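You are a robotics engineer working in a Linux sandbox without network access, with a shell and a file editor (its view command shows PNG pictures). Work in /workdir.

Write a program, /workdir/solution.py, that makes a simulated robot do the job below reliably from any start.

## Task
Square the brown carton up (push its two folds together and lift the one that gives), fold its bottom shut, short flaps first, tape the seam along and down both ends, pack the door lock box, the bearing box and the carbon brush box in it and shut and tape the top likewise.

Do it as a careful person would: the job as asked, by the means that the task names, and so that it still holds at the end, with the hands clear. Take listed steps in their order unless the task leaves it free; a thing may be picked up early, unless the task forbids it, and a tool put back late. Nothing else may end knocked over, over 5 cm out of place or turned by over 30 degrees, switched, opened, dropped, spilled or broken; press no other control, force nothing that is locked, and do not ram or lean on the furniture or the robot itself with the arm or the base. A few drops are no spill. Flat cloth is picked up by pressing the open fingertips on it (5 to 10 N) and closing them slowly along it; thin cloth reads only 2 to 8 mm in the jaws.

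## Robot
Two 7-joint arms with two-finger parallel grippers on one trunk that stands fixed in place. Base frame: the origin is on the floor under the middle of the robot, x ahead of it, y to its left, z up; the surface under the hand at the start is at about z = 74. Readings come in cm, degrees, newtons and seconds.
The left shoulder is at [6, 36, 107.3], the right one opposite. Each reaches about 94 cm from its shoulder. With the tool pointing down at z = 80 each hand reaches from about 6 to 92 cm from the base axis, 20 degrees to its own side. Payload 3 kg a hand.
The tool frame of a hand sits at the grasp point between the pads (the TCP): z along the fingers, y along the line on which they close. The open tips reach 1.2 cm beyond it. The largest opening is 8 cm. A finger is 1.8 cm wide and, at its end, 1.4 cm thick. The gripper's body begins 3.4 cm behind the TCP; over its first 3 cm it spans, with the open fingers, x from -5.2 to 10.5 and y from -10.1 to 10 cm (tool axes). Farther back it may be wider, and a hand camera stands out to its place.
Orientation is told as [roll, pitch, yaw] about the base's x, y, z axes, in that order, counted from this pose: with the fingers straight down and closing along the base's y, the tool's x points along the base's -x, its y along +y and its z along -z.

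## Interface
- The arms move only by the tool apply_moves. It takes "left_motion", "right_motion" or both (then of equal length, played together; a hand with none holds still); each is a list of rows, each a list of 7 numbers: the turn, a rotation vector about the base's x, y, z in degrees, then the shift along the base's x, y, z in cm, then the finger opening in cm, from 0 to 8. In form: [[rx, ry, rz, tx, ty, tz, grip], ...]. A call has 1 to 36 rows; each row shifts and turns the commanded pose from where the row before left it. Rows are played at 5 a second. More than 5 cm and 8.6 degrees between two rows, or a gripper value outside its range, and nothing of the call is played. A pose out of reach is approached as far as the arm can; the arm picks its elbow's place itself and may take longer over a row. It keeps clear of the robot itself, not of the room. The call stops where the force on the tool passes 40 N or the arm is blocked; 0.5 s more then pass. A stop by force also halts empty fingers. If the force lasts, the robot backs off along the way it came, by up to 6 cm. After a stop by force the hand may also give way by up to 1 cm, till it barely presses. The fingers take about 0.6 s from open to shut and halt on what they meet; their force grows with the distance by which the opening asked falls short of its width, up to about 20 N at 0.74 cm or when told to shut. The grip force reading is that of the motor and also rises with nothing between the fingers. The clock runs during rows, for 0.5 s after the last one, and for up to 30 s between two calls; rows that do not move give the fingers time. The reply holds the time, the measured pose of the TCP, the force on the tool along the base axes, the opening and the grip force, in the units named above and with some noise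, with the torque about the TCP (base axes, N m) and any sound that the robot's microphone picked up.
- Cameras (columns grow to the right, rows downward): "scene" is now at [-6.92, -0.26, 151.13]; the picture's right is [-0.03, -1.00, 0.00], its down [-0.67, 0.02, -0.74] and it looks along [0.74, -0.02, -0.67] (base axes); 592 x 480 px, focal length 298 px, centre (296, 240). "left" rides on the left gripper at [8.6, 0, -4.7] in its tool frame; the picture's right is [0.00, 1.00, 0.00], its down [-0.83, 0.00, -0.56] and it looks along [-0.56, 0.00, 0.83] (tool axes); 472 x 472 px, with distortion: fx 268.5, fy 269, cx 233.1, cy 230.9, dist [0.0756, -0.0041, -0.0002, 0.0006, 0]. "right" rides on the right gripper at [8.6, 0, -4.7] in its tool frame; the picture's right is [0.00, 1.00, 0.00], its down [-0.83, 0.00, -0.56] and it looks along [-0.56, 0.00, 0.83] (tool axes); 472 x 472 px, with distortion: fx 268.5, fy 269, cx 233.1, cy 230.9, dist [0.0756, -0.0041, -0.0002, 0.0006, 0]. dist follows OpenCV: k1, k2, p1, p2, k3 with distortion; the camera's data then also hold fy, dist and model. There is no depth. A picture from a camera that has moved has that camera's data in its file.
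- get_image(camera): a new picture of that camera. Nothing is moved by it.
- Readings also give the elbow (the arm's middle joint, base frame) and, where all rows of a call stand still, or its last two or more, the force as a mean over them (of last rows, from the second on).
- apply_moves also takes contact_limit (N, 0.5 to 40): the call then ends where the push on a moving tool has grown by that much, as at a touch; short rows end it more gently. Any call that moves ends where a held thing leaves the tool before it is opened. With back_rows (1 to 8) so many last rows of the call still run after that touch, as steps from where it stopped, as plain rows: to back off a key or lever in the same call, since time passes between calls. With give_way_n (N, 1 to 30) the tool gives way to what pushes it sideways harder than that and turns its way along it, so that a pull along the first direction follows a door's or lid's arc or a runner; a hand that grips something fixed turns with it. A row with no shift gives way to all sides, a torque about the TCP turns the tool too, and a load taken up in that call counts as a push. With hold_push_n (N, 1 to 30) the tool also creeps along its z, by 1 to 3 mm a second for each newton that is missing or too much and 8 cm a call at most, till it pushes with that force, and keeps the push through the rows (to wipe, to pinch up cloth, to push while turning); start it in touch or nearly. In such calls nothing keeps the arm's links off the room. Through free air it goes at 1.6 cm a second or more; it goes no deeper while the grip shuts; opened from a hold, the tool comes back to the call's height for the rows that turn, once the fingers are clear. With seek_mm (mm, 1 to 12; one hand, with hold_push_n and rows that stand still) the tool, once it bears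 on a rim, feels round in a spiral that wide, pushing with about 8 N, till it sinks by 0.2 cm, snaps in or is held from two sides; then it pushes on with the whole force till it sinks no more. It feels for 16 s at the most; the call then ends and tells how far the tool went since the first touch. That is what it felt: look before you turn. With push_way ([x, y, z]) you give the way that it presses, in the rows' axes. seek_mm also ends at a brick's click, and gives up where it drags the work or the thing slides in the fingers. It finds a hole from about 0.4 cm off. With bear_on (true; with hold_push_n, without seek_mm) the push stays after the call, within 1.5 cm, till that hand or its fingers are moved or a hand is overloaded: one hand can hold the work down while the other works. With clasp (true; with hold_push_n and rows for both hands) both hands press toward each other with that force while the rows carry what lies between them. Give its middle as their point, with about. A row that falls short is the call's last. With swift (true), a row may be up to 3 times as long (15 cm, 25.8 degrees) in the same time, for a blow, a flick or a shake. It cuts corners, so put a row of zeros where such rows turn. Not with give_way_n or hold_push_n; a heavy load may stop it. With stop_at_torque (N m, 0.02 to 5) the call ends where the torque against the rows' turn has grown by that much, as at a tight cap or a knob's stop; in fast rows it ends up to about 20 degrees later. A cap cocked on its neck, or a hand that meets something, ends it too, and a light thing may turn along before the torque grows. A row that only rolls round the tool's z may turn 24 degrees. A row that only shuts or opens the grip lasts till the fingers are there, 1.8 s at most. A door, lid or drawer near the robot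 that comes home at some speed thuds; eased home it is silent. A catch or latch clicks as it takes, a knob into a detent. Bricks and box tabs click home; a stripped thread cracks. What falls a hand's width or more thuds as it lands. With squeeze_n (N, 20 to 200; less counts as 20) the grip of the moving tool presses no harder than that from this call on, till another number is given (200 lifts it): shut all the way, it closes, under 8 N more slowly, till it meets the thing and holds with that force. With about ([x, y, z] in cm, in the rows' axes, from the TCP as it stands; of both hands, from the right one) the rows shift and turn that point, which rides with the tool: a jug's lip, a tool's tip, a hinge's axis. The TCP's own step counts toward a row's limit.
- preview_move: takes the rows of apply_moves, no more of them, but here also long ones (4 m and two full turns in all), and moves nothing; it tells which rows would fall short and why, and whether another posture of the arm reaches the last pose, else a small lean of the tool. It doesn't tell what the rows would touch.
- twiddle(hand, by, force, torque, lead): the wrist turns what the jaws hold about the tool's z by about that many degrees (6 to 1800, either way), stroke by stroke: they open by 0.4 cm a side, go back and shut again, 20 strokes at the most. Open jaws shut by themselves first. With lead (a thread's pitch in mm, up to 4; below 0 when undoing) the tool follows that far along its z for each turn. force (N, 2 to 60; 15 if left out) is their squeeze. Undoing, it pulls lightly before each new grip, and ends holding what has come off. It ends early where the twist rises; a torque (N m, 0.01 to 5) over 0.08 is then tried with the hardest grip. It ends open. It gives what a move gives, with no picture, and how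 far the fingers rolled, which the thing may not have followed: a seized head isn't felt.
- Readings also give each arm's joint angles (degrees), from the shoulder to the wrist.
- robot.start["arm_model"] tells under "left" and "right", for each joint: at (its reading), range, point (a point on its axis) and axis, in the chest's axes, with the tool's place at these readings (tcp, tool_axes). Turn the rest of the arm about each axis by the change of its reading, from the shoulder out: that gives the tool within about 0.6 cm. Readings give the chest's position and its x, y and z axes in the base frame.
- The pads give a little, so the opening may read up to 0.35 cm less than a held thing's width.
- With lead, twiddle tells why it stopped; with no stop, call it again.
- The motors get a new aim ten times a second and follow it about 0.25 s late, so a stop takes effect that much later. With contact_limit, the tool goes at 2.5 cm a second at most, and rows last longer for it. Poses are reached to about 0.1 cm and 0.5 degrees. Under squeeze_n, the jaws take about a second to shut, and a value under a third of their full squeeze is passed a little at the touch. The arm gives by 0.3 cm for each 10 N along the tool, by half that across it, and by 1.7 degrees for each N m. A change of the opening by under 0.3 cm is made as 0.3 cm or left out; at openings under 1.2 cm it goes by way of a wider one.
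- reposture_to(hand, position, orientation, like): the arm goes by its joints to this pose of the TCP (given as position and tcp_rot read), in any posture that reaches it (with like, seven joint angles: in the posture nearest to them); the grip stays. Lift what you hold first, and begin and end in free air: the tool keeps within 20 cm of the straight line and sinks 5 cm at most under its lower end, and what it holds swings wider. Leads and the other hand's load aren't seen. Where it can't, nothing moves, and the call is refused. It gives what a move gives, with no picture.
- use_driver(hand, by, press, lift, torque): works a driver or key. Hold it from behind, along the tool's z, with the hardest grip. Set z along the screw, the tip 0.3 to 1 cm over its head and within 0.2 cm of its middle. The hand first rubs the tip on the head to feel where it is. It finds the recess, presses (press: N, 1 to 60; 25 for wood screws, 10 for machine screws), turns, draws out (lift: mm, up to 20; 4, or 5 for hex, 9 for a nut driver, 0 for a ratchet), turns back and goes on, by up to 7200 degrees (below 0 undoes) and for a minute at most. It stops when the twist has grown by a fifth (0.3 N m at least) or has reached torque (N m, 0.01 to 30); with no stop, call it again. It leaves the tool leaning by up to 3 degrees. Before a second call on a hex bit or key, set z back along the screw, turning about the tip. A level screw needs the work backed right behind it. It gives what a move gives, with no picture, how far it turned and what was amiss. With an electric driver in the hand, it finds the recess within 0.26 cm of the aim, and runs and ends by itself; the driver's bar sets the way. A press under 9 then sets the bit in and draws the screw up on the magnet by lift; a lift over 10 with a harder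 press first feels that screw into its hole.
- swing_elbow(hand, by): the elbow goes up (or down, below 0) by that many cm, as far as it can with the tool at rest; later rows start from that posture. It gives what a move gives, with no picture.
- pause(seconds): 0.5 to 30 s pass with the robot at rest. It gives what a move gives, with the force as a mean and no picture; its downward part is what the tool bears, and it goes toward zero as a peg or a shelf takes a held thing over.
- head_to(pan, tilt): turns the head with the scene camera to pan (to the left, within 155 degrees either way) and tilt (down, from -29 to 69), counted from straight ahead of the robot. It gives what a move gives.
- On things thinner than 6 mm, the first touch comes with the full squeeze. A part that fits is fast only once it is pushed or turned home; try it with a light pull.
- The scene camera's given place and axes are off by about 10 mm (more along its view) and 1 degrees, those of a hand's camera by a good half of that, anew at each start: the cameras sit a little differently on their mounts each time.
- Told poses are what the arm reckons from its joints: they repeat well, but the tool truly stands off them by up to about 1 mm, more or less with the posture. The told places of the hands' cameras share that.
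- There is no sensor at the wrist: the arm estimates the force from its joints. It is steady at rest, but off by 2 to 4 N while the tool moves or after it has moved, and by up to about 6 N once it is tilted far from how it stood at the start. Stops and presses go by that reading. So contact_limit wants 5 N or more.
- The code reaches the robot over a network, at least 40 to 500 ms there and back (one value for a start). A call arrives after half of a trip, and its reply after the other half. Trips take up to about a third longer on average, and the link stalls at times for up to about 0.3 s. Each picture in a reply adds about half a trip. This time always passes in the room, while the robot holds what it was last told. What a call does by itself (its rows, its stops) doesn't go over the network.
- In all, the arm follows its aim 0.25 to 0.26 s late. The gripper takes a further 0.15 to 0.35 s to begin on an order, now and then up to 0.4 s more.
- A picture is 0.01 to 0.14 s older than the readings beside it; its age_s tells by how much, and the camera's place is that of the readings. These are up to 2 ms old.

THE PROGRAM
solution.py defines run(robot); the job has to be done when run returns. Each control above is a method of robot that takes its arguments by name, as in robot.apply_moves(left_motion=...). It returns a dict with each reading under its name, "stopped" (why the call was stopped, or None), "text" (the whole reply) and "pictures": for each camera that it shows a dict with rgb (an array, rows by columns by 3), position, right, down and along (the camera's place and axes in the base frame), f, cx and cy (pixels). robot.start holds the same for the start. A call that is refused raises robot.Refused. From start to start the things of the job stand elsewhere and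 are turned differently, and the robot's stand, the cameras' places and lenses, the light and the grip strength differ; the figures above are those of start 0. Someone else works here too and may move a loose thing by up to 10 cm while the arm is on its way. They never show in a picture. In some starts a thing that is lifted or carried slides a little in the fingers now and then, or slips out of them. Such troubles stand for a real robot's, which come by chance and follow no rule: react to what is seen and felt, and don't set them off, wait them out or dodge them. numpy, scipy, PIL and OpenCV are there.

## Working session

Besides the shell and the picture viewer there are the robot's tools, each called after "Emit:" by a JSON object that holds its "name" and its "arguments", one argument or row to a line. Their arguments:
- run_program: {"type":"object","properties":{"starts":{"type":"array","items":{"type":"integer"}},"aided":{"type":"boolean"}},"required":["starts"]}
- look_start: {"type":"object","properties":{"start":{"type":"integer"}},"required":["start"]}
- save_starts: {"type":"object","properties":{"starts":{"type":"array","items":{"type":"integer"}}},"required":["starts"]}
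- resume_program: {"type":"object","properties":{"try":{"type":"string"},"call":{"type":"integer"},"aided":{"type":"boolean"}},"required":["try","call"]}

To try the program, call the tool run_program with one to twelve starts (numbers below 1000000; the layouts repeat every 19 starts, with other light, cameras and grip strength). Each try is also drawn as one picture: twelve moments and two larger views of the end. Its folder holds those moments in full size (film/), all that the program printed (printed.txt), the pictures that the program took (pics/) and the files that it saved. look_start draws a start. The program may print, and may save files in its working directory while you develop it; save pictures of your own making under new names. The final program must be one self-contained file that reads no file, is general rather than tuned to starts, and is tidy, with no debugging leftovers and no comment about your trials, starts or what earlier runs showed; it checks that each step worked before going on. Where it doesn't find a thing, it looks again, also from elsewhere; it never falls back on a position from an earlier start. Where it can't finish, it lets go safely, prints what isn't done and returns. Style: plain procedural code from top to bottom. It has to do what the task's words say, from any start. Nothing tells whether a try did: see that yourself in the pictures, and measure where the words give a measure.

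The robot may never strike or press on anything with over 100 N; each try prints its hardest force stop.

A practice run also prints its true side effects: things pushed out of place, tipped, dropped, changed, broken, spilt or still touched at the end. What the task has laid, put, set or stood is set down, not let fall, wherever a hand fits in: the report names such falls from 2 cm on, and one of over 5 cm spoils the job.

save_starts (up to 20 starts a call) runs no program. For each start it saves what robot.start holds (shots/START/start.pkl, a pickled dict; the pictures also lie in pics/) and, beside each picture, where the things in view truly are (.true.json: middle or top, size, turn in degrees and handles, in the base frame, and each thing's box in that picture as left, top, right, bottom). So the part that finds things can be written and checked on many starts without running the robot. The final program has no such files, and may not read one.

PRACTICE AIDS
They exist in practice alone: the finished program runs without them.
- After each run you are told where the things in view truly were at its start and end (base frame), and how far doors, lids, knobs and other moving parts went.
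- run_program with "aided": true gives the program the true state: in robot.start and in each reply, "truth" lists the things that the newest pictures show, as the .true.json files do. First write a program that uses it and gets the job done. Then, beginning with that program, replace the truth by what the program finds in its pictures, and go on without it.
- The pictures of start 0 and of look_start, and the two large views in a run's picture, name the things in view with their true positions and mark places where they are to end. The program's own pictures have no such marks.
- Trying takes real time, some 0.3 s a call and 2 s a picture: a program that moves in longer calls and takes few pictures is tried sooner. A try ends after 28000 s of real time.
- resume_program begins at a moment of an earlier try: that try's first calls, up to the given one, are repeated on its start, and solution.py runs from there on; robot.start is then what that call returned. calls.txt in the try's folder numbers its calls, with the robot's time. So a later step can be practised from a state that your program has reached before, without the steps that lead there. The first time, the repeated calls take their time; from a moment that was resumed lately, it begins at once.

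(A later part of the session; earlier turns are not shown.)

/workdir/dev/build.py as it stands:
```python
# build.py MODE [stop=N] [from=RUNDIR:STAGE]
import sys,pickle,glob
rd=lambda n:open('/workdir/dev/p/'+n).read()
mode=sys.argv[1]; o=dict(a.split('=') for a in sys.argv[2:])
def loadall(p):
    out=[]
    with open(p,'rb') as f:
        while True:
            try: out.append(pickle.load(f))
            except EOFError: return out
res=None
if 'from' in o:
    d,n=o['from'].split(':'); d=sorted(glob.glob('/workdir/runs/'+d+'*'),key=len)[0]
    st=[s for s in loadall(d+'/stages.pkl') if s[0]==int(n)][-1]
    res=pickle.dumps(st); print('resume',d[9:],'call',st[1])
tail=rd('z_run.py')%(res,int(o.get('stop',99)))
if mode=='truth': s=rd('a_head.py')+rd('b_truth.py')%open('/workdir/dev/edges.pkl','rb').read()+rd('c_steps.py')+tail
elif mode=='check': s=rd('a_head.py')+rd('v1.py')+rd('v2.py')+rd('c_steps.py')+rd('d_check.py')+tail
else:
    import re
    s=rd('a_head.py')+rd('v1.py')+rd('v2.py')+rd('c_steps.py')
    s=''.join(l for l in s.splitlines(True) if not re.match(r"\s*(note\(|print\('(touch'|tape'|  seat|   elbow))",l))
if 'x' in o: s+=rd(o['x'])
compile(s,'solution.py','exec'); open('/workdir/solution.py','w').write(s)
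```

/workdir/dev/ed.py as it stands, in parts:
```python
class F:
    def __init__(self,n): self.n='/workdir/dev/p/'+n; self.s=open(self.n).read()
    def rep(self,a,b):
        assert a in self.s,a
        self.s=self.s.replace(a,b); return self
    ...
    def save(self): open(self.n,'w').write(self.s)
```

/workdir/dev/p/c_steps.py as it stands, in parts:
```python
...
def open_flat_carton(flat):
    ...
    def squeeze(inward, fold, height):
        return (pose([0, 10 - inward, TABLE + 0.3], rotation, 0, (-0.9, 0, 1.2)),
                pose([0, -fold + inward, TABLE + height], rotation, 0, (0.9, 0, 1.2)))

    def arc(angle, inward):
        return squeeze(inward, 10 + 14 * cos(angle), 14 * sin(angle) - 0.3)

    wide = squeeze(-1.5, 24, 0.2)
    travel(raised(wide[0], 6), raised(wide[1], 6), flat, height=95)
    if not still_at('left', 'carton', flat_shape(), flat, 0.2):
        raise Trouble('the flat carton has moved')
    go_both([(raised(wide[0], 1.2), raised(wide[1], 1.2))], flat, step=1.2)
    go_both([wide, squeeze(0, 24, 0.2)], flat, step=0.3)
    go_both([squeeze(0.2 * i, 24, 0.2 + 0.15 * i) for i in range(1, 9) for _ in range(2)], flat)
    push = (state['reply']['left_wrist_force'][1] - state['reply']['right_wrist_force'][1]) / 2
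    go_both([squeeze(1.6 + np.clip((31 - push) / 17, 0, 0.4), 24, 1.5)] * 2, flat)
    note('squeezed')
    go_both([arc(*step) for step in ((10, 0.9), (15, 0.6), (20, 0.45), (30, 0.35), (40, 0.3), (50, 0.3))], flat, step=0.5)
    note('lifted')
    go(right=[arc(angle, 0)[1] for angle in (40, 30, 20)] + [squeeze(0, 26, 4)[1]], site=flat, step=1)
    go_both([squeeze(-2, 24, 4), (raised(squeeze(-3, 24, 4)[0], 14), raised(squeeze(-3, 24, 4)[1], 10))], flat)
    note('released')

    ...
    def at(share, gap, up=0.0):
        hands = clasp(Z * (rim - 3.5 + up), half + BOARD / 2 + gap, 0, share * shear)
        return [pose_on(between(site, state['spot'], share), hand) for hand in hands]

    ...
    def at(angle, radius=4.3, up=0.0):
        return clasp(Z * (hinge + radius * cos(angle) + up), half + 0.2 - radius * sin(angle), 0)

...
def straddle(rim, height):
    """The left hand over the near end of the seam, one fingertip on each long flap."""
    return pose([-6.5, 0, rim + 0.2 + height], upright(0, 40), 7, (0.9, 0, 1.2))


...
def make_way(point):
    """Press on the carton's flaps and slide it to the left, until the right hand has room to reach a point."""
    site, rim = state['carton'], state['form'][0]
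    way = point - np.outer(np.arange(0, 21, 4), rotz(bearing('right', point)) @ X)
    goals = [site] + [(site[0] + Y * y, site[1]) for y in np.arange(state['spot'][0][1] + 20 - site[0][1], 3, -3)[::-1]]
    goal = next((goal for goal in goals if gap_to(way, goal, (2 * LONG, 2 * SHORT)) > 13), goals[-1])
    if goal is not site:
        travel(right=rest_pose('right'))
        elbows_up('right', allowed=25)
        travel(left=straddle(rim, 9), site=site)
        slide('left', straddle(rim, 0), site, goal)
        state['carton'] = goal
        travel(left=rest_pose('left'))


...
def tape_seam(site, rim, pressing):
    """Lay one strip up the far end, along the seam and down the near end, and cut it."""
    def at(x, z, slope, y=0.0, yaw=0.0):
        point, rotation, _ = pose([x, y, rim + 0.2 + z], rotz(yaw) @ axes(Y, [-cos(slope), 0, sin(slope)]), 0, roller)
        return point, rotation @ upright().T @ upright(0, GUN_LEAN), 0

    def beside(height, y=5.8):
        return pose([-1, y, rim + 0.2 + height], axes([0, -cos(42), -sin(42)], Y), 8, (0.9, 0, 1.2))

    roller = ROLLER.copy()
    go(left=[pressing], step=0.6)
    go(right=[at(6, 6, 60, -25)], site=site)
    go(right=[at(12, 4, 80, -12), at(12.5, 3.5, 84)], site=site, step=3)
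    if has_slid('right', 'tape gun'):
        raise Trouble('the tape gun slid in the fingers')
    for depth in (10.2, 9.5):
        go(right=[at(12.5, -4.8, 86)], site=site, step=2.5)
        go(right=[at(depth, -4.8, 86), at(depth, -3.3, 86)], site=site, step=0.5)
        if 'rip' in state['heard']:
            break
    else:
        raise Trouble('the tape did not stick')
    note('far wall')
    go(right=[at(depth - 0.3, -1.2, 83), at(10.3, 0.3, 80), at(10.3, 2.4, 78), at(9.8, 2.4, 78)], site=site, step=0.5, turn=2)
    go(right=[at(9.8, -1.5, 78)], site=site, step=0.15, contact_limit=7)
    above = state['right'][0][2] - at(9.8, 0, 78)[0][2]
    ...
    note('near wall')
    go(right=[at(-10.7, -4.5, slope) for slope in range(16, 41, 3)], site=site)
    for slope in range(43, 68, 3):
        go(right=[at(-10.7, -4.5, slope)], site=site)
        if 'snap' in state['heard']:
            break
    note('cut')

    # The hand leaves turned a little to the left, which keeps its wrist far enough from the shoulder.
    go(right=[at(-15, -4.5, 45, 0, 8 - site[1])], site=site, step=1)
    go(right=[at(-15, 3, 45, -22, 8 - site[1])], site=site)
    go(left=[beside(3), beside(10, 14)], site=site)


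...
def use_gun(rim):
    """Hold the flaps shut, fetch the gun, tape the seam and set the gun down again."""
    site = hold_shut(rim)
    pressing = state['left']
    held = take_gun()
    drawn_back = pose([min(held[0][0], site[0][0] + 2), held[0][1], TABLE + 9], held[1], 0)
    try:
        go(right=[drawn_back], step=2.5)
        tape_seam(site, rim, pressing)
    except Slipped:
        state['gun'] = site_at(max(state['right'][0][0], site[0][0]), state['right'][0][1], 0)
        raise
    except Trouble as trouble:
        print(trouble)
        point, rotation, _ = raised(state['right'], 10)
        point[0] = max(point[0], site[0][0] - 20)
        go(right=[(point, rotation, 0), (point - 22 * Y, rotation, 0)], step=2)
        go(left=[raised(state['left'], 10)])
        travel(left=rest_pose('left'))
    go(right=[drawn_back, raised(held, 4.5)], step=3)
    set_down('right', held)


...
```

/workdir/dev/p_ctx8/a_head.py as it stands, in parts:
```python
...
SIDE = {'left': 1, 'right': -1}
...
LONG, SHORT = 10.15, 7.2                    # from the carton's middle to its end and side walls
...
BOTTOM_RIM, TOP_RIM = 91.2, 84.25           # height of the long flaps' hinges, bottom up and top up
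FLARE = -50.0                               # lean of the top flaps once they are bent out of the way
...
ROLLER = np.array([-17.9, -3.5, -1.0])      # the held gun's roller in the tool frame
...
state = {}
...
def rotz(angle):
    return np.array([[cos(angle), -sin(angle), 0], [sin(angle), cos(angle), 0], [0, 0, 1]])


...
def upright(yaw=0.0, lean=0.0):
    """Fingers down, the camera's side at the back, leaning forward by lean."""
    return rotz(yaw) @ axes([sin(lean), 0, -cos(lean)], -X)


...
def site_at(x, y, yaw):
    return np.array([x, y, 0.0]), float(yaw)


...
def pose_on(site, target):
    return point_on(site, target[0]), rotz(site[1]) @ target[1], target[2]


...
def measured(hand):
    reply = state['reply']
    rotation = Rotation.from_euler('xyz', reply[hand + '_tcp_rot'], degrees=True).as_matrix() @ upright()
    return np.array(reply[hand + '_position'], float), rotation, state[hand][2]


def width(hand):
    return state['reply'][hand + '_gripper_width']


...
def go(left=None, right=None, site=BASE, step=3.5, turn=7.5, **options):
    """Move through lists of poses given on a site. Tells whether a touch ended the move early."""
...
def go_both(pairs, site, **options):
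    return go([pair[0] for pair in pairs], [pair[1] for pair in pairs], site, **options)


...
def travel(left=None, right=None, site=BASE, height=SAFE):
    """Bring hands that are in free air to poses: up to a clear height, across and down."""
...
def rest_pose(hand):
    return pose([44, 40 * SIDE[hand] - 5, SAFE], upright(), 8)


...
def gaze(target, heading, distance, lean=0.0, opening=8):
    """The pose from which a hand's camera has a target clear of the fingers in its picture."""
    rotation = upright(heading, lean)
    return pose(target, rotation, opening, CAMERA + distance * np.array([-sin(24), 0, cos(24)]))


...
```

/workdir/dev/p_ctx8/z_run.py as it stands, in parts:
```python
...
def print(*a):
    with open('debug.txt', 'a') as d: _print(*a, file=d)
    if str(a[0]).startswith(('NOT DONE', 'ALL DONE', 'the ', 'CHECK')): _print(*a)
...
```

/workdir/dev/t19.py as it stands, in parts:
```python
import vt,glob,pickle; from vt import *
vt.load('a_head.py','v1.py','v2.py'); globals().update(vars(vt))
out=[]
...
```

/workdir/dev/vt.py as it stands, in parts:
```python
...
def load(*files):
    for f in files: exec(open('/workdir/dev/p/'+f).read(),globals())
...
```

```bash
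cd /workdir/runs; sed -n '/^# 5/,$p' 103_start196/debug.txt | grep -v "see fit_gun\|see find_roll\|<listcomp>" | cut -c1-230 | head -48; echo; grep -B4 -A6 "passed\|the force on the tool [^c]" 103_start193/debug.txt | cut -c1-260 | head -30
```

```text
# 5 tape the bottom call 136 t 294.6
      c137 apply t298.7 | l [64.9, -6.5, 101.9] F[-3, -3, -1] w6.98 | r [61.8, -20.4, 120.8] F[3, 0, 2] w7.99  
      c138 apply t302.8 | l [64.9, -6.7, 92.9] F[0, -3, 16] w6.84 | r [61.8, -20.4, 120.8] F[2, 0, 3] w7.99  
      c139 apply t304.3 | l [64.9, -6.7, 92.9] F[1, -3, 16] w6.84 | r [61.7, -20.5, 120.8] F[1, 2, 2] w7.99  
  see fit carton [71.7 -6.4] 0.2 share 0.70 [ 0  0 -1 -1  3] moved [0.2 0.1] ERR [-0.   -0.11] 0.2 babof=90 batf=0 baw=92 fbof=90 ftf=1 lbof=90 ltf=0 lw=88 rbof=90
      c141 apply t308.1 | l [64.9, -6.7, 92.9] F[1, -4, 16] w6.84 | r [79.7, -52.9, 102.2] F[2, 1, 4] w7.99  
      c143 apply t311.3 | l [64.9, -6.7, 92.9] F[1, -3, 16] w6.84 | r [79.8, -58.3, 85.1] F[3, 1, 2] w5.0  
      c144 apply t312.6 | l [64.9, -6.7, 92.9] F[1, -3, 16] w6.88 | r [79.8, -58.2, 79.1] F[1, 1, 2] w5.0  
      c145 apply t314.5 | l [64.9, -6.7, 92.9] F[1, -4, 16] w6.88 | r [79.9, -58.2, 76.1] F[2, 0, 3] w5.0  
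      c146 apply t316.2 | l [64.9, -6.7, 92.9] F[0, -3, 16] w6.88 | r [79.8, -58.2, 76.1] F[2, 1, 3] w2.2  
      c147 pause t317.4 | l [64.9, -6.7, 92.9] F[0, -3, 16] w6.88 | r [79.8, -58.2, 76.1] F[2, 1, 3] w2.2  
      c148 apply t320.7 | l [64.9, -6.7, 92.9] F[1, -3, 16] w6.88 | r [73.5, -56.5, 76.1] F[3, -2, 0] w2.2  
      c149 apply t323.7 | l [64.9, -6.7, 92.9] F[0, -3, 17] w6.88 | r [73.4, -56.5, 88.1] F[1, 1, 3] w5.0  
      c150 apply t326.0 | l [64.9, -6.7, 92.9] F[-3, -2, 17] w6.88 | r [77.7, -52.5, 103.9] F[2, 1, 0] w7.99  
      c152 apply t329.2 | l [64.9, -6.7, 92.9] F[-3, -4, 17] w6.88 | r [82.8, -56.2, 85.1] F[3, 1, 2] w5.0  
  see still_at tape gun [ 82.4 -56.4] 3.3 share 0.88 [] moved [-0.3 -0.2] ERR [-0.39 -0.49] 0.3 
      c154 apply t330.5 | l [64.9, -6.7, 92.9] F[-2, -4, 16] w6.88 | r [82.8, -56.2, 78.9] F[3, 0, 2] w5.0  
      c155 apply t332.4 | l [64.9, -6.7, 92.9] F[-2, -3, 16] w6.88 | r [82.8, -56.2, 75.8] F[2, -1, 3] w5.0  
      c156 apply t334.3 | l [64.9, -6.7, 92.9] F[-2, -3, 16] w6.88 | r [82.8, -56.2, 75.8] F[2, 0, 2] w2.2  
      c157 pause t335.5 | l [64.9, -6.7, 92.9] F[-2, -3, 16] w6.88 | r [82.8, -56.2, 75.8] F[1, -1, 3] w2.2  
      c159 apply t337.4 | l [64.9, -6.7, 92.9] F[-2, -3, 16] w6.88 | r [82.8, -56.2, 80.3] F[3, 0, -4] w2.2  
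  seat tape gun 0.892 0.998
      c161 apply t340.1 | l [64.9, -6.6, 92.9] F[0, -3, 16] w6.91 | r [73.8, -56.1, 82.9] F[2, 0, -1] w2.2  
      c162 apply t340.9 | l [64.9, -6.6, 92.9] F[0, -3, 16] w6.91 | r [73.8, -56.2, 82.9] F[2, -1, -2] w2.2  
      c163 apply t344.8 | l [64.9, -6.6, 92.9] F[-1, -3, 16] w6.91 | r [72.0, -30.4, 114.6] F[3, 0, -3] w2.2  
      c164 apply t349.3 | l [64.9, -6.7, 92.9] F[0, -3, 16] w6.91 | r [85.8, -5.5, 112.9] F[2, 0, -2] w2.2  
  seat tape gun 0.891 0.984
      c166 apply t350.9 | l [64.9, -6.7, 92.9] F[-2, -3, 16] w6.91 | r [86.0, -5.4, 108.8] F[3, 1, -1] w2.2  
a hand fell 4 cm short of its aim
      c167 apply t352.0 | l [64.9, -6.7, 92.9] F[-2, -4, 16] w6.91 | r [85.8, -5.3, 110.8] F[5, 1, -1] w2.2  
a hand fell 23 cm short of its aim
      c168 apply t354.1 | l [62.4, -6.4, 103.9] F[-3, -1, -3] w6.98 | r [85.9, -5.3, 110.7] F[3, -1, -2] w2.2  
      c169 apply t362.7 | l [62.3, -6.4, 103.9] F[-1, 0, -2] w6.98 | r [85.8, -5.3, 96.4] F[3, 0, -2] w2.2  
      c170 apply t365.6 | l [62.3, -6.5, 104.0] F[-1, -1, -2] w6.98 | r [85.6, -5.4, 93.2] F[3, -2, 2] w2.2  stopped in row 11 (right hand): the force on the tool changed by as much as was asked; the commanded pose now lies on the
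      c171 apply t368.5 | l [62.4, -6.5, 104.0] F[0, -1, -2] w6.98 | r [85.6, -5.4, 105.0] F[5, 0, 1] w5.0 thud 
      c172 apply t371.9 | l [44.0, 35.0, 108.0] F[-2, -1, -1] w7.99 | r [85.5, -5.4, 105.0] F[4, 1, 1] w5.0  
      c173 apply t374.5 | l [44.0, 35.0, 107.9] F[0, -1, -1] w7.99 | r [82.0, -22.2, 104.6] F[3, 0, 2] w7.99  
a hand fell 31 cm short of its aim
      c174 apply t377.3 | l [43.9, 35.0, 108.0] F[0, -1, -1] w7.99 | r [75.6, -49.2, 114.3] F[0, 0, 1] w7.99  
      c176 apply t380.7 | l [43.9, 35.0, 108.0] F[0, -1, -1] w7.99 | r [73.1, -58.9, 114.3] F[1, 1, 1] w7.99  
      c178 apply t390.5 | l [44.0, 35.0, 108.0] F[-3, 0, -1] w7.99 | r [76.1, -16.1, 112.0] F[2, 0, 1] w7.99  
      c180 apply t393.9 | l [44.0, 35.0, 108.0] F[-2, 0, -2] w7.99 | r [78.8, -32.4, 112.0] F[1, 1, 1] w7.99  
      c182 apply t403.7 | l [44.0, 35.0, 108.0] F[-2, -1, -2] w7.99 | r [75.8, -43.4, 114.3] F[3, 1, 2] w7.99  
      c184 apply t407.1 | l [44.0, 35.0, 108.0] F[-2, -2, -1] w7.99 | r [74.0, -53.4, 114.4] F[1, 1, 2] w7.99  
      c186 apply t418.3 | l [43.9, 35.0, 108.0] F[-2, -1, 0] w7.99 | r [68.1, 5.3, 110.4] F[1, 0, 2] w7.99  
      c188 apply t421.8 | l [43.9, 35.0, 108.0] F[-2, -1, 0] w7.99 | r [76.8, -12.2, 110.5] F[1, 1, 2] w7.99  
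NOT DONE: tape the bottom - Trouble('the roll of tape is not to be seen') | line ['tape_shut:1367', 'return_gun:1242', 'find_roll:633']
trouble t422 | l [43.9, 35.0, 108.0] F[-2, -1, 0] w7.99 q[15, -31, -12, 147, -7, 63, 8] | r [76.8, -12.2, 110.5] F[1, 1, 2] w7.99 q[-26, 49, 68, 74, -39, 70, -20] 

  see find carton [ 64.5 -15.1] -0.5 share 1.00 [] moved [ 0.5 -0.4] ERR [-0.21 -0.01] -0.5 
      c61 apply t116.7 | l [64.5, -2.6, 81.4] F[0, -1, 0] w0.0 | r [64.4, -41.4, 81.4] F[1, -2, 1] w0.0  
  see still_at carton [ 64.8 -15.2] -0.4 share 0.36 [] moved [ 0.3 -0.1] ERR [ 0.11 -0.08] -0.4 
      c63 apply t118.7 | l [64.5, -2.6, 76.6] F[0, 0, 1] w0.0 | r [64.3, -41.4, 76.6] F[-2, -1, -2] w0.0  
      c64 apply t120.7 | l [64.5, -2.7, 75.4] F[0, 1, 1] w0.0 | r [64.4, -41.3, 75.4] F[1, -1, -1] w0.0  stopped in row 6 (left hand): the force on the tool passed its limit at 40 N (the readings are from after the stop); the commanded pose is now the measured
stopped in row 6 (left hand): the force on the tool passed its limit at 40 N (the readings are from after the stop); the commanded pose is now the measured one
      c65 apply t122.9 | l [64.5, -2.4, 88.3] F[0, 0, 1] w0.0 | r [64.4, -41.3, 75.4] F[0, -1, -1] w0.0  
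      c66 apply t125.1 | l [64.5, -2.4, 88.4] F[0, 0, 1] w0.0 | r [64.3, -41.1, 88.4] F[1, -1, -1] w0.0  
      c67 apply t129.9 | l [64.5, -2.4, 88.4] F[1, 0, 1] w0.0 | r [56.2, -24.1, 108.1] F[0, -1, 1] w7.99  
  see find carton [ 64.5 -15.1] -0.6 share 1.00 [] moved [ 0. -0.] ERR [-0.18 -0.03] -0.6 
      c69 apply t135.4 | l [64.7, -2.7, 81.5] F[0, 2, 2] w0.0 | r [64.3, -41.5, 81.4] F[1, -2, -2] w0.0  
  see still_at carton [ 64.8 -15.1] -0.4 share 0.36 [] moved [0.2 0. ] ERR [ 0.06 -0.02] -0.4 
```

View /workdir/runs/103_start196/film.png

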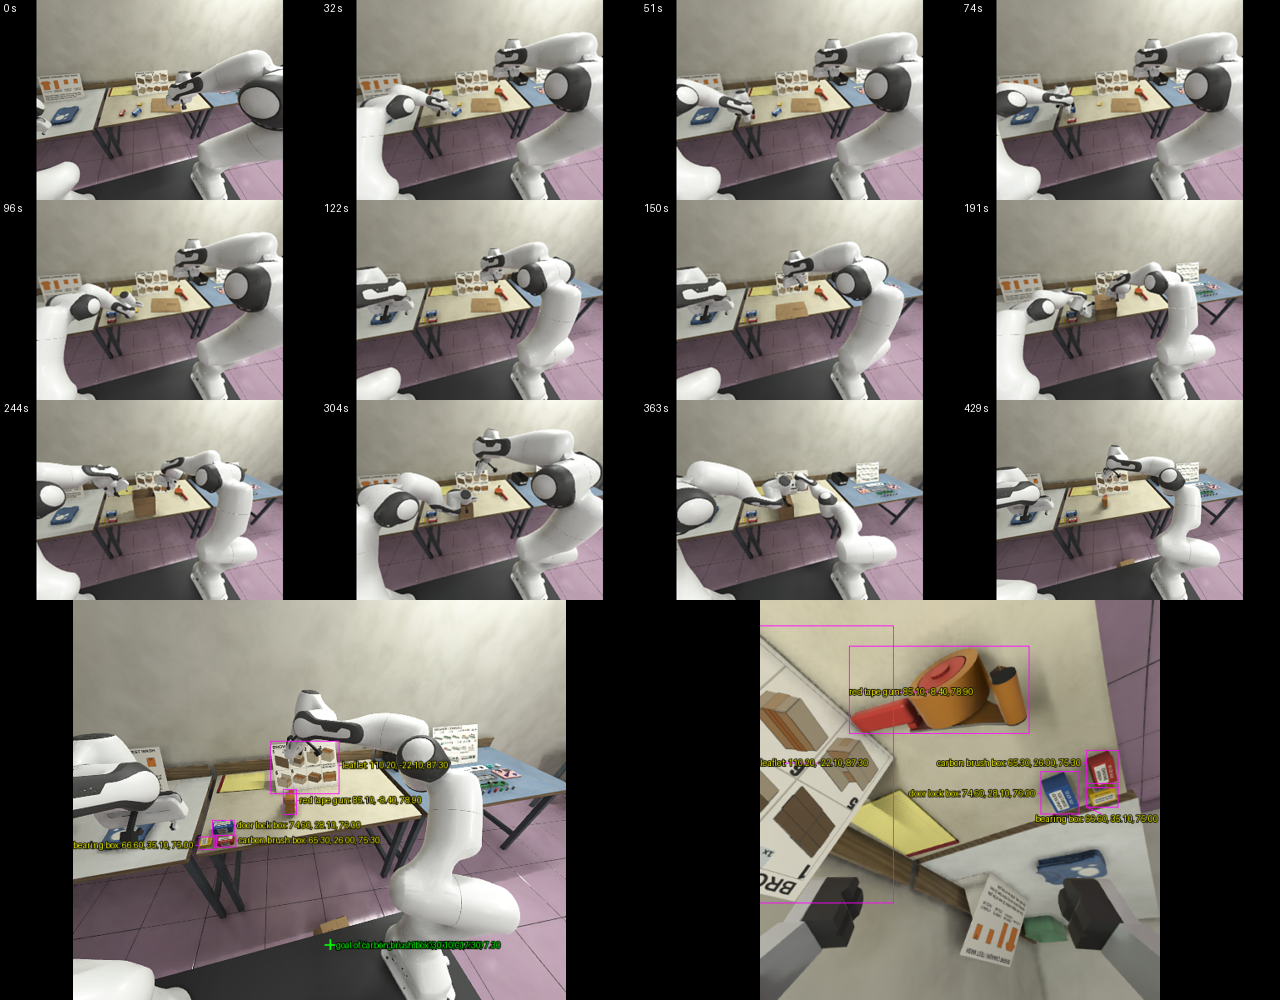

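```bash
cd /workdir/runs; grep -h "^spot" 103_start196/debug.txt | cut -c1-120; python - <<'E'
import pickle,glob,numpy as np
def loadall(p):
    out=[]
    with open(p,'rb') as f:
        while True:
            try: out.append(pickle.load(f))
            except EOFError: return out
L=loadall('103_start196/log.pkl')
for e in L:
    r=e['reply']
    if 290<r['time']<360: print(e['tag'],r['time'],r['right_position'],r['right_joint angles'],r['right_elbow'])
print()
for d in sorted(glob.glob('0[6-9]*_start*/debug.txt')+glob.glob('1*_start*/debug.txt')):
    s=open(d).read().splitlines()
    sp=[l for l in s if l.startswith('spot')]
    fw=[l for l in s if l.startswith('far wall')]
    if sp and fw:
        x=float(sp[0].split('[')[1].split(',')[0])
        if x>67.5: print(d[:13],sp[0][12:62],'|',fw[0].split('| r ')[1][:70])
E
```

```text
spot (array([71.5, -6. ,  0. ]), 0.0) 61.5 39.25 {'door lock box': ((array([70.60305259,  2.31111877,  0.        ]), -47
find_carton reshape fold_shut 294.6 [61.8, -20.38, 120.82] [-14.4, -3.0, 26.8, 104.0, 10.3, 70.2, -45.3] [12.49, -33.81, 139.2]
find_carton reshape fold_shut 294.6 [61.8, -20.38, 120.82] [-14.4, -3.0, 26.8, 104.0, 10.3, 70.2, -45.3] [12.49, -33.81, 139.2]
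find_carton hold_shut use_gun 304.3 [61.71, -20.47, 120.76] [-14.4, -3.1, 26.7, 104.2, 10.5, 70.1, -45.5] [12.38, -33.78, 139.3]
find find_gun take_gun 308.1 [79.71, -52.94, 102.25] [-20.7, 32.5, 9.9, 84.2, -7.3, 49.0, 3.7] [28.8, -43.11, 129.6]
find find_gun take_gun 326.0 [77.72, -52.46, 103.94] [-20.0, 33.3, 9.6, 77.4, -6.0, 64.6, 3.1] [29.18, -42.99, 129.31]
still_at take_gun use_gun 329.2 [82.8, -56.21, 85.07] [-24.0, 56.2, 12.9, 68.6, -9.4, 46.1, -15.3] [34.8, -46.79, 118.19]
held_pixels lift take_gun 335.5 [82.8, -56.2, 75.81] [-22.6, 66.7, 11.4, 63.3, -9.8, 40.8, -15.6] [36.4, -46.91, 112.4]
held_pixels has_slid lift 337.4 [82.75, -56.22, 80.3] [-23.2, 61.1, 11.8, 66.7, -9.3, 43.2, -15.6] [35.69, -46.92, 115.48]
held_pixels has_slid tape_seam 349.3 [85.76, -5.47, 112.92] [-5.9, 78.9, 74.4, 26.6, 5.5, 70.3, 91.1] [38.11, -31.29, 111.19]

073_start131/ [69., -6.,  0.]), 0.0) 56.5 39.25 {'door lock box' | [82.1, -5.1, 106.2] F[3, -1, -4] w2.2 q[-10, 55, 36, 64, 55, 61, 67] r
073_start133/ [ 68.75, -14.5 ,   0.  ]), 0.0) 56.25 29.5 {'door  | [81.7, -14.0, 106.3] F[8, 1, -9] w2.22 q[-19, 51, 35, 71, 57, 67, 64] 
074_start139/ [71., -6.,  0.]), 0.0) 61.0 39.75 {'door lock box' | [83.3, -5.4, 106.2] F[0, -5, -7] w2.25 q[-13, 62, 45, 58, 44, 61, 73] 
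074_start152/ [ 69. , -14.5,   0. ]), 0.0) 56.5 29.5 {'door lock | [82.0, -13.6, 106.2] F[6, -2, -6] w2.22 q[-14, 51, 29, 67, 61, 71, 64]
079_start150/ [69., -6.,  0.]), 0.0) 56.5 39.25 {'door lock box' | [82.2, -5.2, 106.3] F[5, 1, -5] w2.22 q[-10, 55, 35, 64, 57, 61, 67] r
079_start158/ [71.25, -6.  ,  0.  ]), 0.0) 61.25 39.5 {'door loc | [84.1, -5.3, 106.2] F[6, 5, 0] w2.24 q[-10, 64, 43, 53, 45, 63, 74] ri
093_start152/ [ 69. , -14.5,   0. ]), 0.0) 56.5 29.5 {'door lock | [82.0, -13.8, 106.2] F[6, -1, -7] w2.22 q[-15, 51, 30, 68, 61, 70, 64]
093_start169/ [68.75, -6.  ,  0.  ]), 0.0) 56.25 39.5 {'door loc | [81.9, -5.3, 106.3] F[4, 0, -7] w2.25 q[-12, 55, 38, 65, 55, 60, 68] r
097_start171/ [ 69. , -14.5,   0. ]), 0.0) 56.5 29.5 {'door lock | [81.8, -13.9, 106.2] F[3, 1, -2] w2.25 q[-18, 52, 35, 70, 57, 67, 65] 
097_start177/ [71.5, -6. ,  0. ]), 0.0) 61.5 39.25 {'door lock b | [84.6, -5.7, 106.2] F[3, 4, -2] w2.2 q[-21, 82, 80, 54, 1, 56, 88] rip
```

```bash
cd /workdir/dev; python - <<'E'
from ed import F
f=F('c_steps.py')
f.rep("""        point[0] = max(point[0], site[0][0] - 20)
""","""        rotation = rotz(np.clip(site[0][0] - point[0], -8, 8)) @ rotation
""")
f.rep("""    roller = ROLLER.copy()
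    go(left=[pressing], step=0.6)
    go(right=[at(6, 6, 60, -25)], site=site)
    go(right=[at(12, 4, 80, -12), at(12.5, 3.5, 84)], site=site, step=3)
""","""    # The hand comes and goes turned a little, which keeps its wrist neither too far from the shoulder nor too near.
    roller, coming, going = ROLLER.copy(), np.clip(2 * (68 - site[0][0]) - site[1], -10, 0), 8 - site[1]
    go(left=[pressing], step=0.6)
    go(right=[at(6, 6, 60, -25)], site=site)
    go(right=[at(12, 4, 80, -12, coming), at(12.5, 3.5, 84, 0, coming)], site=site, step=3)
""")
f.rep("""        go(right=[at(12.5, -4.8, 86)], site=site, step=2.5)
""","""        go(right=[at(12.5, -4.8, 86, 0, coming)], site=site, step=2.5)
""")
f.rep("""
    # The hand leaves turned a little to the left, which keeps its wrist far enough from the shoulder.
    go(right=[at(-15, -4.5, 45, 0, 8 - site[1])], site=site, step=1)
    go(right=[at(-15, 3, 45, -22, 8 - site[1])], site=site)
""","""    go(right=[at(-15, -4.5, 45, 0, going)], site=site, step=1)
    go(right=[at(-15, 3, 45, -22, going)], site=site)
""")
f.save()
E
cat > margin.py <<'E'
import sys, inspect, re, glob, numpy as np
rd=lambda n:open('/workdir/dev/p/'+n).read()
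G={}
exec(rd('a_head.py')+rd('v1.py')+rd('v2.py')+rd('c_steps.py'),G)
globals().update(G)
from scipy.spatial.transform import Rotation
G['note']=lambda *a:None; G['print']=lambda *a:None; G['has_slid']=lambda *a:False; G['elbows_up']=lambda *a,**k:None
def dist(hand,p,R):
    w=p-20.7*R[:,2]-np.array([6,36*SIDE[hand],107.3]); a=w@R[:,2]; r=np.sqrt(w@w-a*a)
    return np.hypot(a,r-8.8)
class Fake:
    Refused=RuntimeError
    def __init__(s): s.p={h:rest_pose(h)[:2] for h in SIDE}; s.log={}
    def reply(s):
        r={'stopped':None,'heard':'rip snap','time':0}
        for h in SIDE:
            r[h+'_position']=s.p[h][0]; r[h+'_tcp_rot']=Rotation.from_matrix(s.p[h][1]@upright().T).as_euler('xyz',degrees=True)
            r[h+'_gripper_width']=2.2; r[h+'_wrist_force']=[0,15*SIDE[h],0]
        return r
    def apply_moves(s,**k):
        st=[f for f in inspect.stack()[1:6] if f.function not in('go','go_both','travel','grip')][0]
        for h in SIDE:
            for row in k.get(h+'_motion',[]):
                p,R=s.p[h]; s.p[h]=p+np.array(row[3:6]),Rotation.from_rotvec(row[:3],degrees=True).as_matrix()@R
                d=dist(h,*s.p[h]); key=(st.function,st.lineno,h); lo,hi=s.log.get(key,(99,0)); s.log[key]=min(lo,d),max(hi,d)
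        return s.reply()
def trial(spot,site):
    f=Fake(); state.update(robot=f,reply=f.reply(),left=rest_pose('left'),right=rest_pose('right'),spot=spot,edge=spot[0][0]-10,carton=site)
    def home():
        f.p={h:rest_pose(h)[:2] for h in SIDE}; state.update(reply=f.reply(),left=rest_pose('left'),right=rest_pose('right'))
    acts=[(tip_over,site,LONG,[0,0,84],-50,0,2.6,86.15),(tip_over,site,SHORT,[0,0,86.1],-60,2,0,84.3),(tip_over,site,SHORT,[-1,0,85.6],-70,0,1.3,80.3)]
    G['still_at']=lambda *a:True
    acts+=[(open_flat_carton,site)]
    for rim in (BOTTOM_RIM,TOP_RIM):
        acts+=[(centre,site,rim),(centre,site,rim,LONG,6),(fold_short_flaps,site,rim),(fold_long_flaps,site,rim),(spin,site,SHORT,rim,0,spot),(tape_seam,site,rim,pose_on(site,straddle(rim,-1)))]
    acts+=[(raise_flaps,site,LONG,TOP_RIM),(raise_flaps,site,SHORT,TOP_RIM),(bend_flaps_out,site,SHORT,TOP_RIM),(bend_flaps_out,site,LONG,TOP_RIM),(spin,site,LONG,TOP_RIM,0,spot),(spin,site,SHORT,TOP_RIM,FLARE,spot)]
    def look(site,rim):
        for heading, farther in ((55, 0), (40, 5), (70, 10)):
            travel(**{hand: gaze(site[0] + Z * (rim - 4), -heading * SIDE[hand], 45 + farther, 12) for hand in SIDE})
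        travel(right=gaze([-LONG, 0, rim - 3], 10, 24, 32), site=site, height=rim + 12)
    acts+=[(look,site,BOTTOM_RIM),(look,site,TOP_RIM)]
    for a in acts: home(); a[0](*a[1:])
    return f.log
spots=set()
for d in glob.glob('../runs/0[789]*_start*/debug.txt')+glob.glob('../runs/1*_start*/debug.txt'):
    for l in open(d):
        if l.startswith('spot'):
            x,y=map(float,l.split('[')[1].split(',')[:2]); spots.add((round(x),round(y)))
print(sorted(spots))
for x,y in ((71.7,-6),(69,-14.5),(68.5,0),(64,-14.5),(64,3),(64,-6)):
    for dx,yaw in ((0,0),(1.5,3),(-1.5,-4)):
        log=trial(site_at(x,y,0),site_at(x+dx,y,yaw))
        print(x,y,dx,yaw,' '.join('%s:%d%s %.1f'%(k[0],k[1],k[2][0],71.94-v[1]) for k,v in log.items() if v[1]>70.4),'| near',' '.join('%s:%d%s %.1f'%(k[0],k[1],k[2][0],v[0]) for k,v in log.items() if v[0]<23))
E
python margin.py
```

```text
[(64, -15), (64, -14), (64, -10), (64, -6), (64, -3), (64, 2), (69, -14), (69, -6), (71, -6), (72, -6)]
71.7 -6 0 0  | near 
71.7 -6 1.5 3 tape_seam:1275r 0.5 tape_seam:1279r 0.1 tape_seam:1280r -0.6 tape_seam:1286r -0.3 | near 
71.7 -6 -1.5 -4  | near 
69 -14.5 0 0  | near 
69 -14.5 1.5 3  | near 
69 -14.5 -1.5 -4  | near tape_seam:1299r 21.9 tape_seam:1303r 22.0 tape_seam:1307r 23.0
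68.5 0 0 0  | near 
68.5 0 1.5 3 tape_seam:1275r 1.5 tape_seam:1279r 1.1 tape_seam:1280r 1.1 | near 
68.5 0 -1.5 -4  | near 
64 -14.5 0 0  | near tape_seam:1299r 18.9 tape_seam:1303r 19.0 tape_seam:1307r 20.1 tape_seam:1309r 20.9
64 -14.5 1.5 3  | near tape_seam:1299r 20.9 tape_seam:1303r 21.1 tape_seam:1307r 22.1 tape_seam:1309r 22.9
64 -14.5 -1.5 -4  | near tape_seam:1299r 17.3 tape_seam:1303r 17.5 tape_seam:1307r 18.5 tape_seam:1309r 19.3 tape_seam:1315r 22.5 tape_seam:1316r 22.2
64 3 0 0  | near 
64 3 1.5 3  | near 
64 3 -1.5 -4  | near tape_seam:1316r 21.0
64 -6 0 0  | near tape_seam:1299r 22.3 tape_seam:1303r 22.4
64 -6 1.5 3  | near 
64 -6 -1.5 -4  | near tape_seam:1299r 22.1 tape_seam:1303r 22.3 tape_seam:1316r 21.7
```

```bash
cd /workdir/runs; python - <<'E'
import glob,re,numpy as np
out=[]
for d in sorted(glob.glob('0[789]*_start*/debug.txt')+glob.glob('1*_start*/debug.txt')):
    s=open(d).read().splitlines()
    sp=[l for l in s if l.startswith('spot')]
    if not sp: continue
    spot=np.array(list(map(float,sp[0].split('[')[1].split(',')[:2])))
    last=None
    for l in s:
        m=re.match(r'  see fit carton \[([^\]]*)\] (\S+) share (\S+)',l)
        if m: last=np.array(list(map(float,m[1].split()))),float(m[2])
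        if l.startswith('far wall') or l.startswith('a hand fell 4'): out.append((d[:13],*(last[0]-spot).round(1),last[1]))
a=np.array([o[1:] for o in out]); print(len(a),np.percentile(a,[0,5,50,95,100],axis=0))
print([ (o[0],*map(float,o[1:])) for o in out if o[1]>0.6 or abs(o[3])>3])
E
```

```text
114 [[-1.6   -0.7   -8.   ]
 [-0.435 -0.535 -1.4  ]
 [ 0.1   -0.1   -0.5  ]
 [ 0.5    0.435  0.4  ]
 [ 0.8    1.1    2.1  ]]
[('073_start127/', 0.7, 0.2, 0.6), ('097_start177/', -0.4, 0.8, -8.0), ('097_start180/', 0.8, -0.1, -0.4), ('103_start162/', -0.5, 0.5, -4.7)]
```

```bash
cd /workdir/runs; grep -H "^      c.*passed its limit" 0[6-9]*_start*/debug.txt 1*_start*/debug.txt | cut -c1-150 | grep -v "^08[0-9]\|^07[5678]" | head -30; sed -n '/c60 /,/^lifted/p' 103_start193/debug.txt | cut -c1-200 | tail -14; grep -h -A2 "see still_at carton" 097_start17[0-5]/debug.txt | grep -v "^--\|see" | cut -c1-130
```

```text
062_start112/debug.txt:      c12 apply t753.2 | l [44.0, 34.9, 108.1] F[1, 0, 0] w8.0 | r [83.4, -42.4, 81.1] F[2, 1, 3] w1.01  stopped in row 23 (rig
070_start114/debug.txt:      c103 apply t650.0 | l [69.6, -6.4, 88.0] F[1, 6, 0] w5.97 | r [69.0, -22.6, 88.2] F[1, -5, -1] w6.0  stopped in row 13 (l
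070_start114/debug.txt:      c111 apply t669.0 | l [70.4, -2.0, 86.7] F[1, 10, 2] w7.88 | r [69.4, -24.7, 86.9] F[-1, -9, 0] w7.9  stopped in row 10 (
070_start114/debug.txt:      c122 apply t688.0 | l [71.2, -0.8, 86.6] F[0, 10, 1] w7.88 | r [70.0, -23.4, 87.0] F[-1, -9, 0] w7.92  stopped in row 10 
070_start114/debug.txt:      c130 apply t704.6 | l [71.7, 0.7, 86.7] F[0, 10, 1] w7.88 | r [70.4, -22.0, 86.7] F[-2, -10, 2] w7.92  stopped in row 10 
074_start142/debug.txt:      c72 apply t131.6 | l [64.8, 6.3, 75.4] F[-1, 0, -1] w1.01 | r [64.1, -32.4, 75.5] F[-1, 0, 1] w0.0  stopped in row 5 (lef
074_start142/debug.txt:      c80 apply t150.1 | l [64.9, 6.3, 75.4] F[-1, 5, 0] w0.0 | r [64.1, -32.5, 75.4] F[-1, -1, 2] w0.0  stopped in row 5 (left
093_start150/debug.txt:      c102 apply t227.3 | l [70.0, 6.4, 91.4] F[-1, 0, 3] w7.99 | r [68.9, -17.8, 91.4] F[-1, 1, 2] w7.99  stopped in row 17 (r
093_start150/debug.txt:      c118 apply t264.1 | l [70.5, 6.0, 93.9] F[0, 8, 1] w7.88 | r [70.1, -17.8, 93.9] F[0, -8, 0] w7.84  stopped in row 9 (lef
093_start150/debug.txt:      c126 apply t279.2 | l [71.2, 11.8, 93.8] F[0, 6, 1] w7.58 | r [70.8, -12.0, 93.8] F[-1, -6, 0] w7.88  stopped in row 9 (l
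093_start150/debug.txt:      c134 apply t294.3 | l [71.6, 17.6, 93.9] F[0, 8, 1] w7.88 | r [71.8, -6.2, 93.8] F[0, -8, -1] w7.84  stopped in row 9 (le
093_start160/debug.txt:      c454 apply t981.0 | l [44.0, 34.9, 108.0] F[0, -1, -2] w7.97 | r [83.2, -52.2, 75.8] F[0, 1, -1] w4.52  stopped in row 1 
096_start150/debug.txt:      c110 apply t247.3 | l [70.1, 6.6, 92.2] F[1, 4, 4] w7.92 | r [69.7, -18.1, 92.2] F[-3, -2, 3] w7.96  stopped in row 18 (r
097_start178/debug.txt:      c335 apply t689.3 | l [64.2, 2.2, 87.9] F[2, 5, 1] w6.0 | r [63.8, -13.9, 88.0] F[0, -5, 5] w6.01  stopped in row 13 (rig
097_start178/debug.txt:      c343 apply t707.1 | l [64.7, 5.1, 86.9] F[1, 10, 3] w7.89 | r [64.1, -17.6, 86.6] F[1, -9, 4] w7.91  stopped in row 10 (l
097_start178/debug.txt:      c351 apply t723.6 | l [65.2, 5.5, 86.9] F[-1, 9, 3] w7.9 | r [64.6, -17.1, 86.7] F[0, -9, 3] w7.92  stopped in row 10 (le
097_start178/debug.txt:      c359 apply t740.1 | l [65.6, 5.8, 86.8] F[1, 10, 5] w7.91 | r [65.3, -16.9, 86.6] F[0, -8, 3] w7.92  stopped in row 10 (l
103_start193/debug.txt:      c64 apply t120.7 | l [64.5, -2.7, 75.4] F[0, 1, 1] w0.0 | r [64.4, -41.3, 75.4] F[1, -1, -1] w0.0  stopped in row 6 (left
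      c84 apply t141.7 | l [64.5, -2.3, 76.7] F[0, -1, 0] w0.0 | r [64.3, -41.0, 76.8] F[1, 1, 0] w0.0  
      c85 apply t144.1 | l [64.5, -3.7, 75.4] F[0, 0, 0] w0.0 | r [64.4, -39.5, 75.6] F[0, -1, 0] w0.0  
      c80 apply t142.4 | l [67.9, -3.5, 76.7] F[-1, -1, 0] w0.0 | r [70.9, -42.1, 76.6] F[-2, 2, 1] w0.0  
      c81 apply t144.8 | l [67.9, -5.0, 75.5] F[1, 1, 0] w0.0 | r [70.8, -40.6, 75.4] F[-1, 1, 3] w0.0  
      c72 apply t141.5 | l [66.5, 2.2, 76.6] F[0, -1, 0] w0.0 | r [63.2, -36.6, 76.6] F[0, 0, 0] w0.0  
      c73 apply t144.1 | l [66.3, 0.7, 75.4] F[1, 1, 1] w0.0 | r [63.3, -35.1, 75.4] F[-1, -1, 0] w0.0  
      c86 apply t166.9 | l [65.2, 6.1, 76.6] F[-1, -1, 1] w0.0 | r [63.6, -32.6, 76.6] F[-2, -1, 2] w0.0  
      c87 apply t169.6 | l [65.1, 4.6, 75.4] F[-1, 0, 0] w0.0 | r [63.6, -31.1, 75.4] F[-2, -2, 0] w0.0  
      c59 apply t119.2 | l [64.0, -2.4, 76.7] F[-2, 0, 1] w0.0 | r [64.9, -41.2, 76.6] F[1, 1, 0] w0.0  
      c60 apply t121.9 | l [64.0, -4.0, 75.5] F[1, 1, 1] w0.0 | r [64.9, -39.7, 75.4] F[0, -2, -1] w0.0  
      c72 apply t125.0 | l [64.3, 6.2, 76.7] F[1, -1, 1] w0.0 | r [64.2, -32.7, 76.6] F[0, -2, 1] w0.0  
      c73 apply t127.4 | l [64.3, 4.7, 75.5] F[1, 1, 1] w0.0 | r [64.2, -31.2, 75.4] F[2, -1, 0] w0.0  
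```

```bash
cd /workdir/dev; python - <<'E'
from ed import F
F('c_steps.py').rep("go_both([wide, squeeze(0, 24, 0.2)], flat, step=0.3)","go_both([wide, squeeze(0, 24, 0.2)], flat, step=0.12)").save()
E
cd ../runs; grep -n "slip\|not to be\|^#\|gun (\|^tape\|pinched\|tipped\|hanging\|laid\|fell" 103_start185/debug.txt | cut -c1-170; grep -h -A3 "^cut" 103_start16*/debug.txt 103_start193/debug.txt | cut -c1-200; cd ../dev; python build.py check from=103_start196:5
```

```text
1:# 0 look over the table call 0 t 0.0
9:# 1 make room call 12 t 12.2
63:# 2 square the carton up call 60 t 101.0
98:# 3 stand it bottom up call 88 t 177.5
111:# 4 fold the bottom shut call 99 t 205.0
136:# 5 tape the bottom call 121 t 258.8
170:a held thing slipped from the fingers
200:the tape gun is not to be seen
248:the tape gun is not to be seen
257:pinched t446 | l [44.0, 35.0, 108.1] F[0, 0, -1] w8.0 q[13, -31, -10, 147, -6, 63, 6] | r [78.1, -36.2, 83.3] F[-1, 3, 2] w5.4 q[8, 42, -8, 100, 25, 20, -31] 
258:   gun ([80.2, -36.0, 82.7], -168.0, 90, [67.1, 98.3], [[85.0, -35.0, 90.8]])
261:tipped t453 | l [44.0, 35.0, 108.1] F[0, -1, 0] w8.0 q[13, -31, -10, 147, -6, 63, 6] | r [72.0, -49.0, 83.0] F[1, 6, -3] w5.4 q[41, 56, -48, 117, 19, -4, -22] 
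262:   gun ([74.2, -49.0, 82.6], -133.0, 50, [68.9, 96.4], [[78.0, -42.9, 88.9]])
266:   gun ([72.8, -44.7, 76.9], -130.0, 0, [74.0, 79.8], [[77.5, -36.4, 76.9]])
306:tape [ 5.  7.  4. 19. 19. 13.  8.  9.  4. 10.  2.  1.  1.]
383:tape [65. 63. 62. 63. 59. 56. 59. 59. 59. 59. 69. 70. 69.]
384:# 6 turn the carton over call 298 t 669.6
409:# 7 bend the top flaps out call 320 t 724.2
432:# 8 pack the boxes call 342 t 779.1
481:# 9 fold the top shut call 391 t 866.7
524:# 10 tape the top call 428 t 972.6
580:tape [65. 64. 64. 64. 60. 57. 58. 60. 59. 60. 56. 55. 50.]
581:# 11 put the gun back call 474 t 1076.4
cut t365 | l [63.6, -0.1, 92.8] F[5, 1, 18] w7.99 q[12, 29, 15, 108, 63, 41, -115] | r [44.1, -5.0, 102.8] F[-6, 0, -5] w2.2 q[-34, -15, 56, 154, 116, 75, -3] snap
      c158 apply t367.2 | l [63.6, -0.1, 92.8] F[5, 2, 19] w7.99 | r [38.6, -6.6, 102.1] F[1, -1, -3] w2.2  
      c159 apply t369.4 | l [63.6, -0.1, 92.8] F[4, 2, 19] w7.99 | r [38.1, -28.5, 109.6] F[-1, 0, -4] w2.2  
      c160 apply t371.3 | l [63.5, 8.0, 102.8] F[3, 0, -3] w8.01 | r [38.2, -28.5, 109.6] F[-2, -1, -4] w2.2  
--
cut t806 | l [63.4, 0.6, 85.9] F[3, 0, 24] w7.99 q[-21, 52, 52, 109, 22, 25, -101] | r [42.8, -2.9, 95.2] F[-5, -2, -5] w2.2 q[14, 4, 13, 152, 124, 66, -24] snap
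      c342 apply t808.0 | l [63.4, 0.6, 85.9] F[4, 0, 24] w7.99 | r [38.3, -4.8, 95.0] F[0, -2, -5] w2.2  
      c343 apply t810.2 | l [63.4, 0.6, 85.9] F[3, 1, 24] w7.99 | r [36.5, -26.7, 102.6] F[-3, -1, -4] w2.2  
      c344 apply t812.1 | l [63.8, 8.8, 95.9] F[3, 1, -2] w7.99 | r [36.5, -26.7, 102.5] F[-3, -2, -3] w2.2  
--
cut t363 | l [63.6, -8.8, 92.9] F[1, 1, 17] w7.97 q[4, 39, 34, 100, 47, 29, -102] | r [44.1, -13.8, 102.7] F[-4, -1, -6] w2.21 q[-30, -14, 37, 157, 101, 81, -5] snap
      c157 apply t364.8 | l [63.6, -8.8, 92.9] F[0, 3, 17] w7.97 | r [38.8, -15.3, 102.0] F[0, 0, -2] w2.21  
      c158 apply t367.8 | l [63.6, -8.8, 92.9] F[0, 2, 17] w7.97 | r [38.7, -37.2, 109.6] F[-1, -1, -4] w2.19  
      c159 apply t369.7 | l [63.4, -0.7, 102.8] F[-3, 0, -3] w7.97 | r [38.7, -37.2, 109.5] F[1, 0, -3] w2.19  
--
cut t798 | l [63.2, -8.4, 86.0] F[-3, 2, 21] w7.99 q[-13, 60, 54, 102, 8, 17, -83] | r [43.0, -13.0, 95.3] F[-5, -1, -3] w2.21 q[3, 1, 6, 157, 103, 75, -22] snap
      c333 apply t800.2 | l [63.2, -8.4, 86.0] F[-3, 2, 21] w7.99 | r [38.4, -14.6, 95.1] F[2, 0, -2] w2.21  
      c334 apply t802.5 | l [63.2, -8.4, 86.0] F[-3, 2, 22] w7.99 | r [37.8, -36.6, 102.5] F[1, 2, -3] w2.19  
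      c335 apply t804.5 | l [63.2, -0.2, 95.8] F[-3, -1, -4] w7.99 | r [37.9, -36.6, 102.5] F[1, 0, -2] w2.19  
resume runs/103_start196 call 136
```

```bash
cd /workdir/dev; python build.py check
```

```text
(no output)
```

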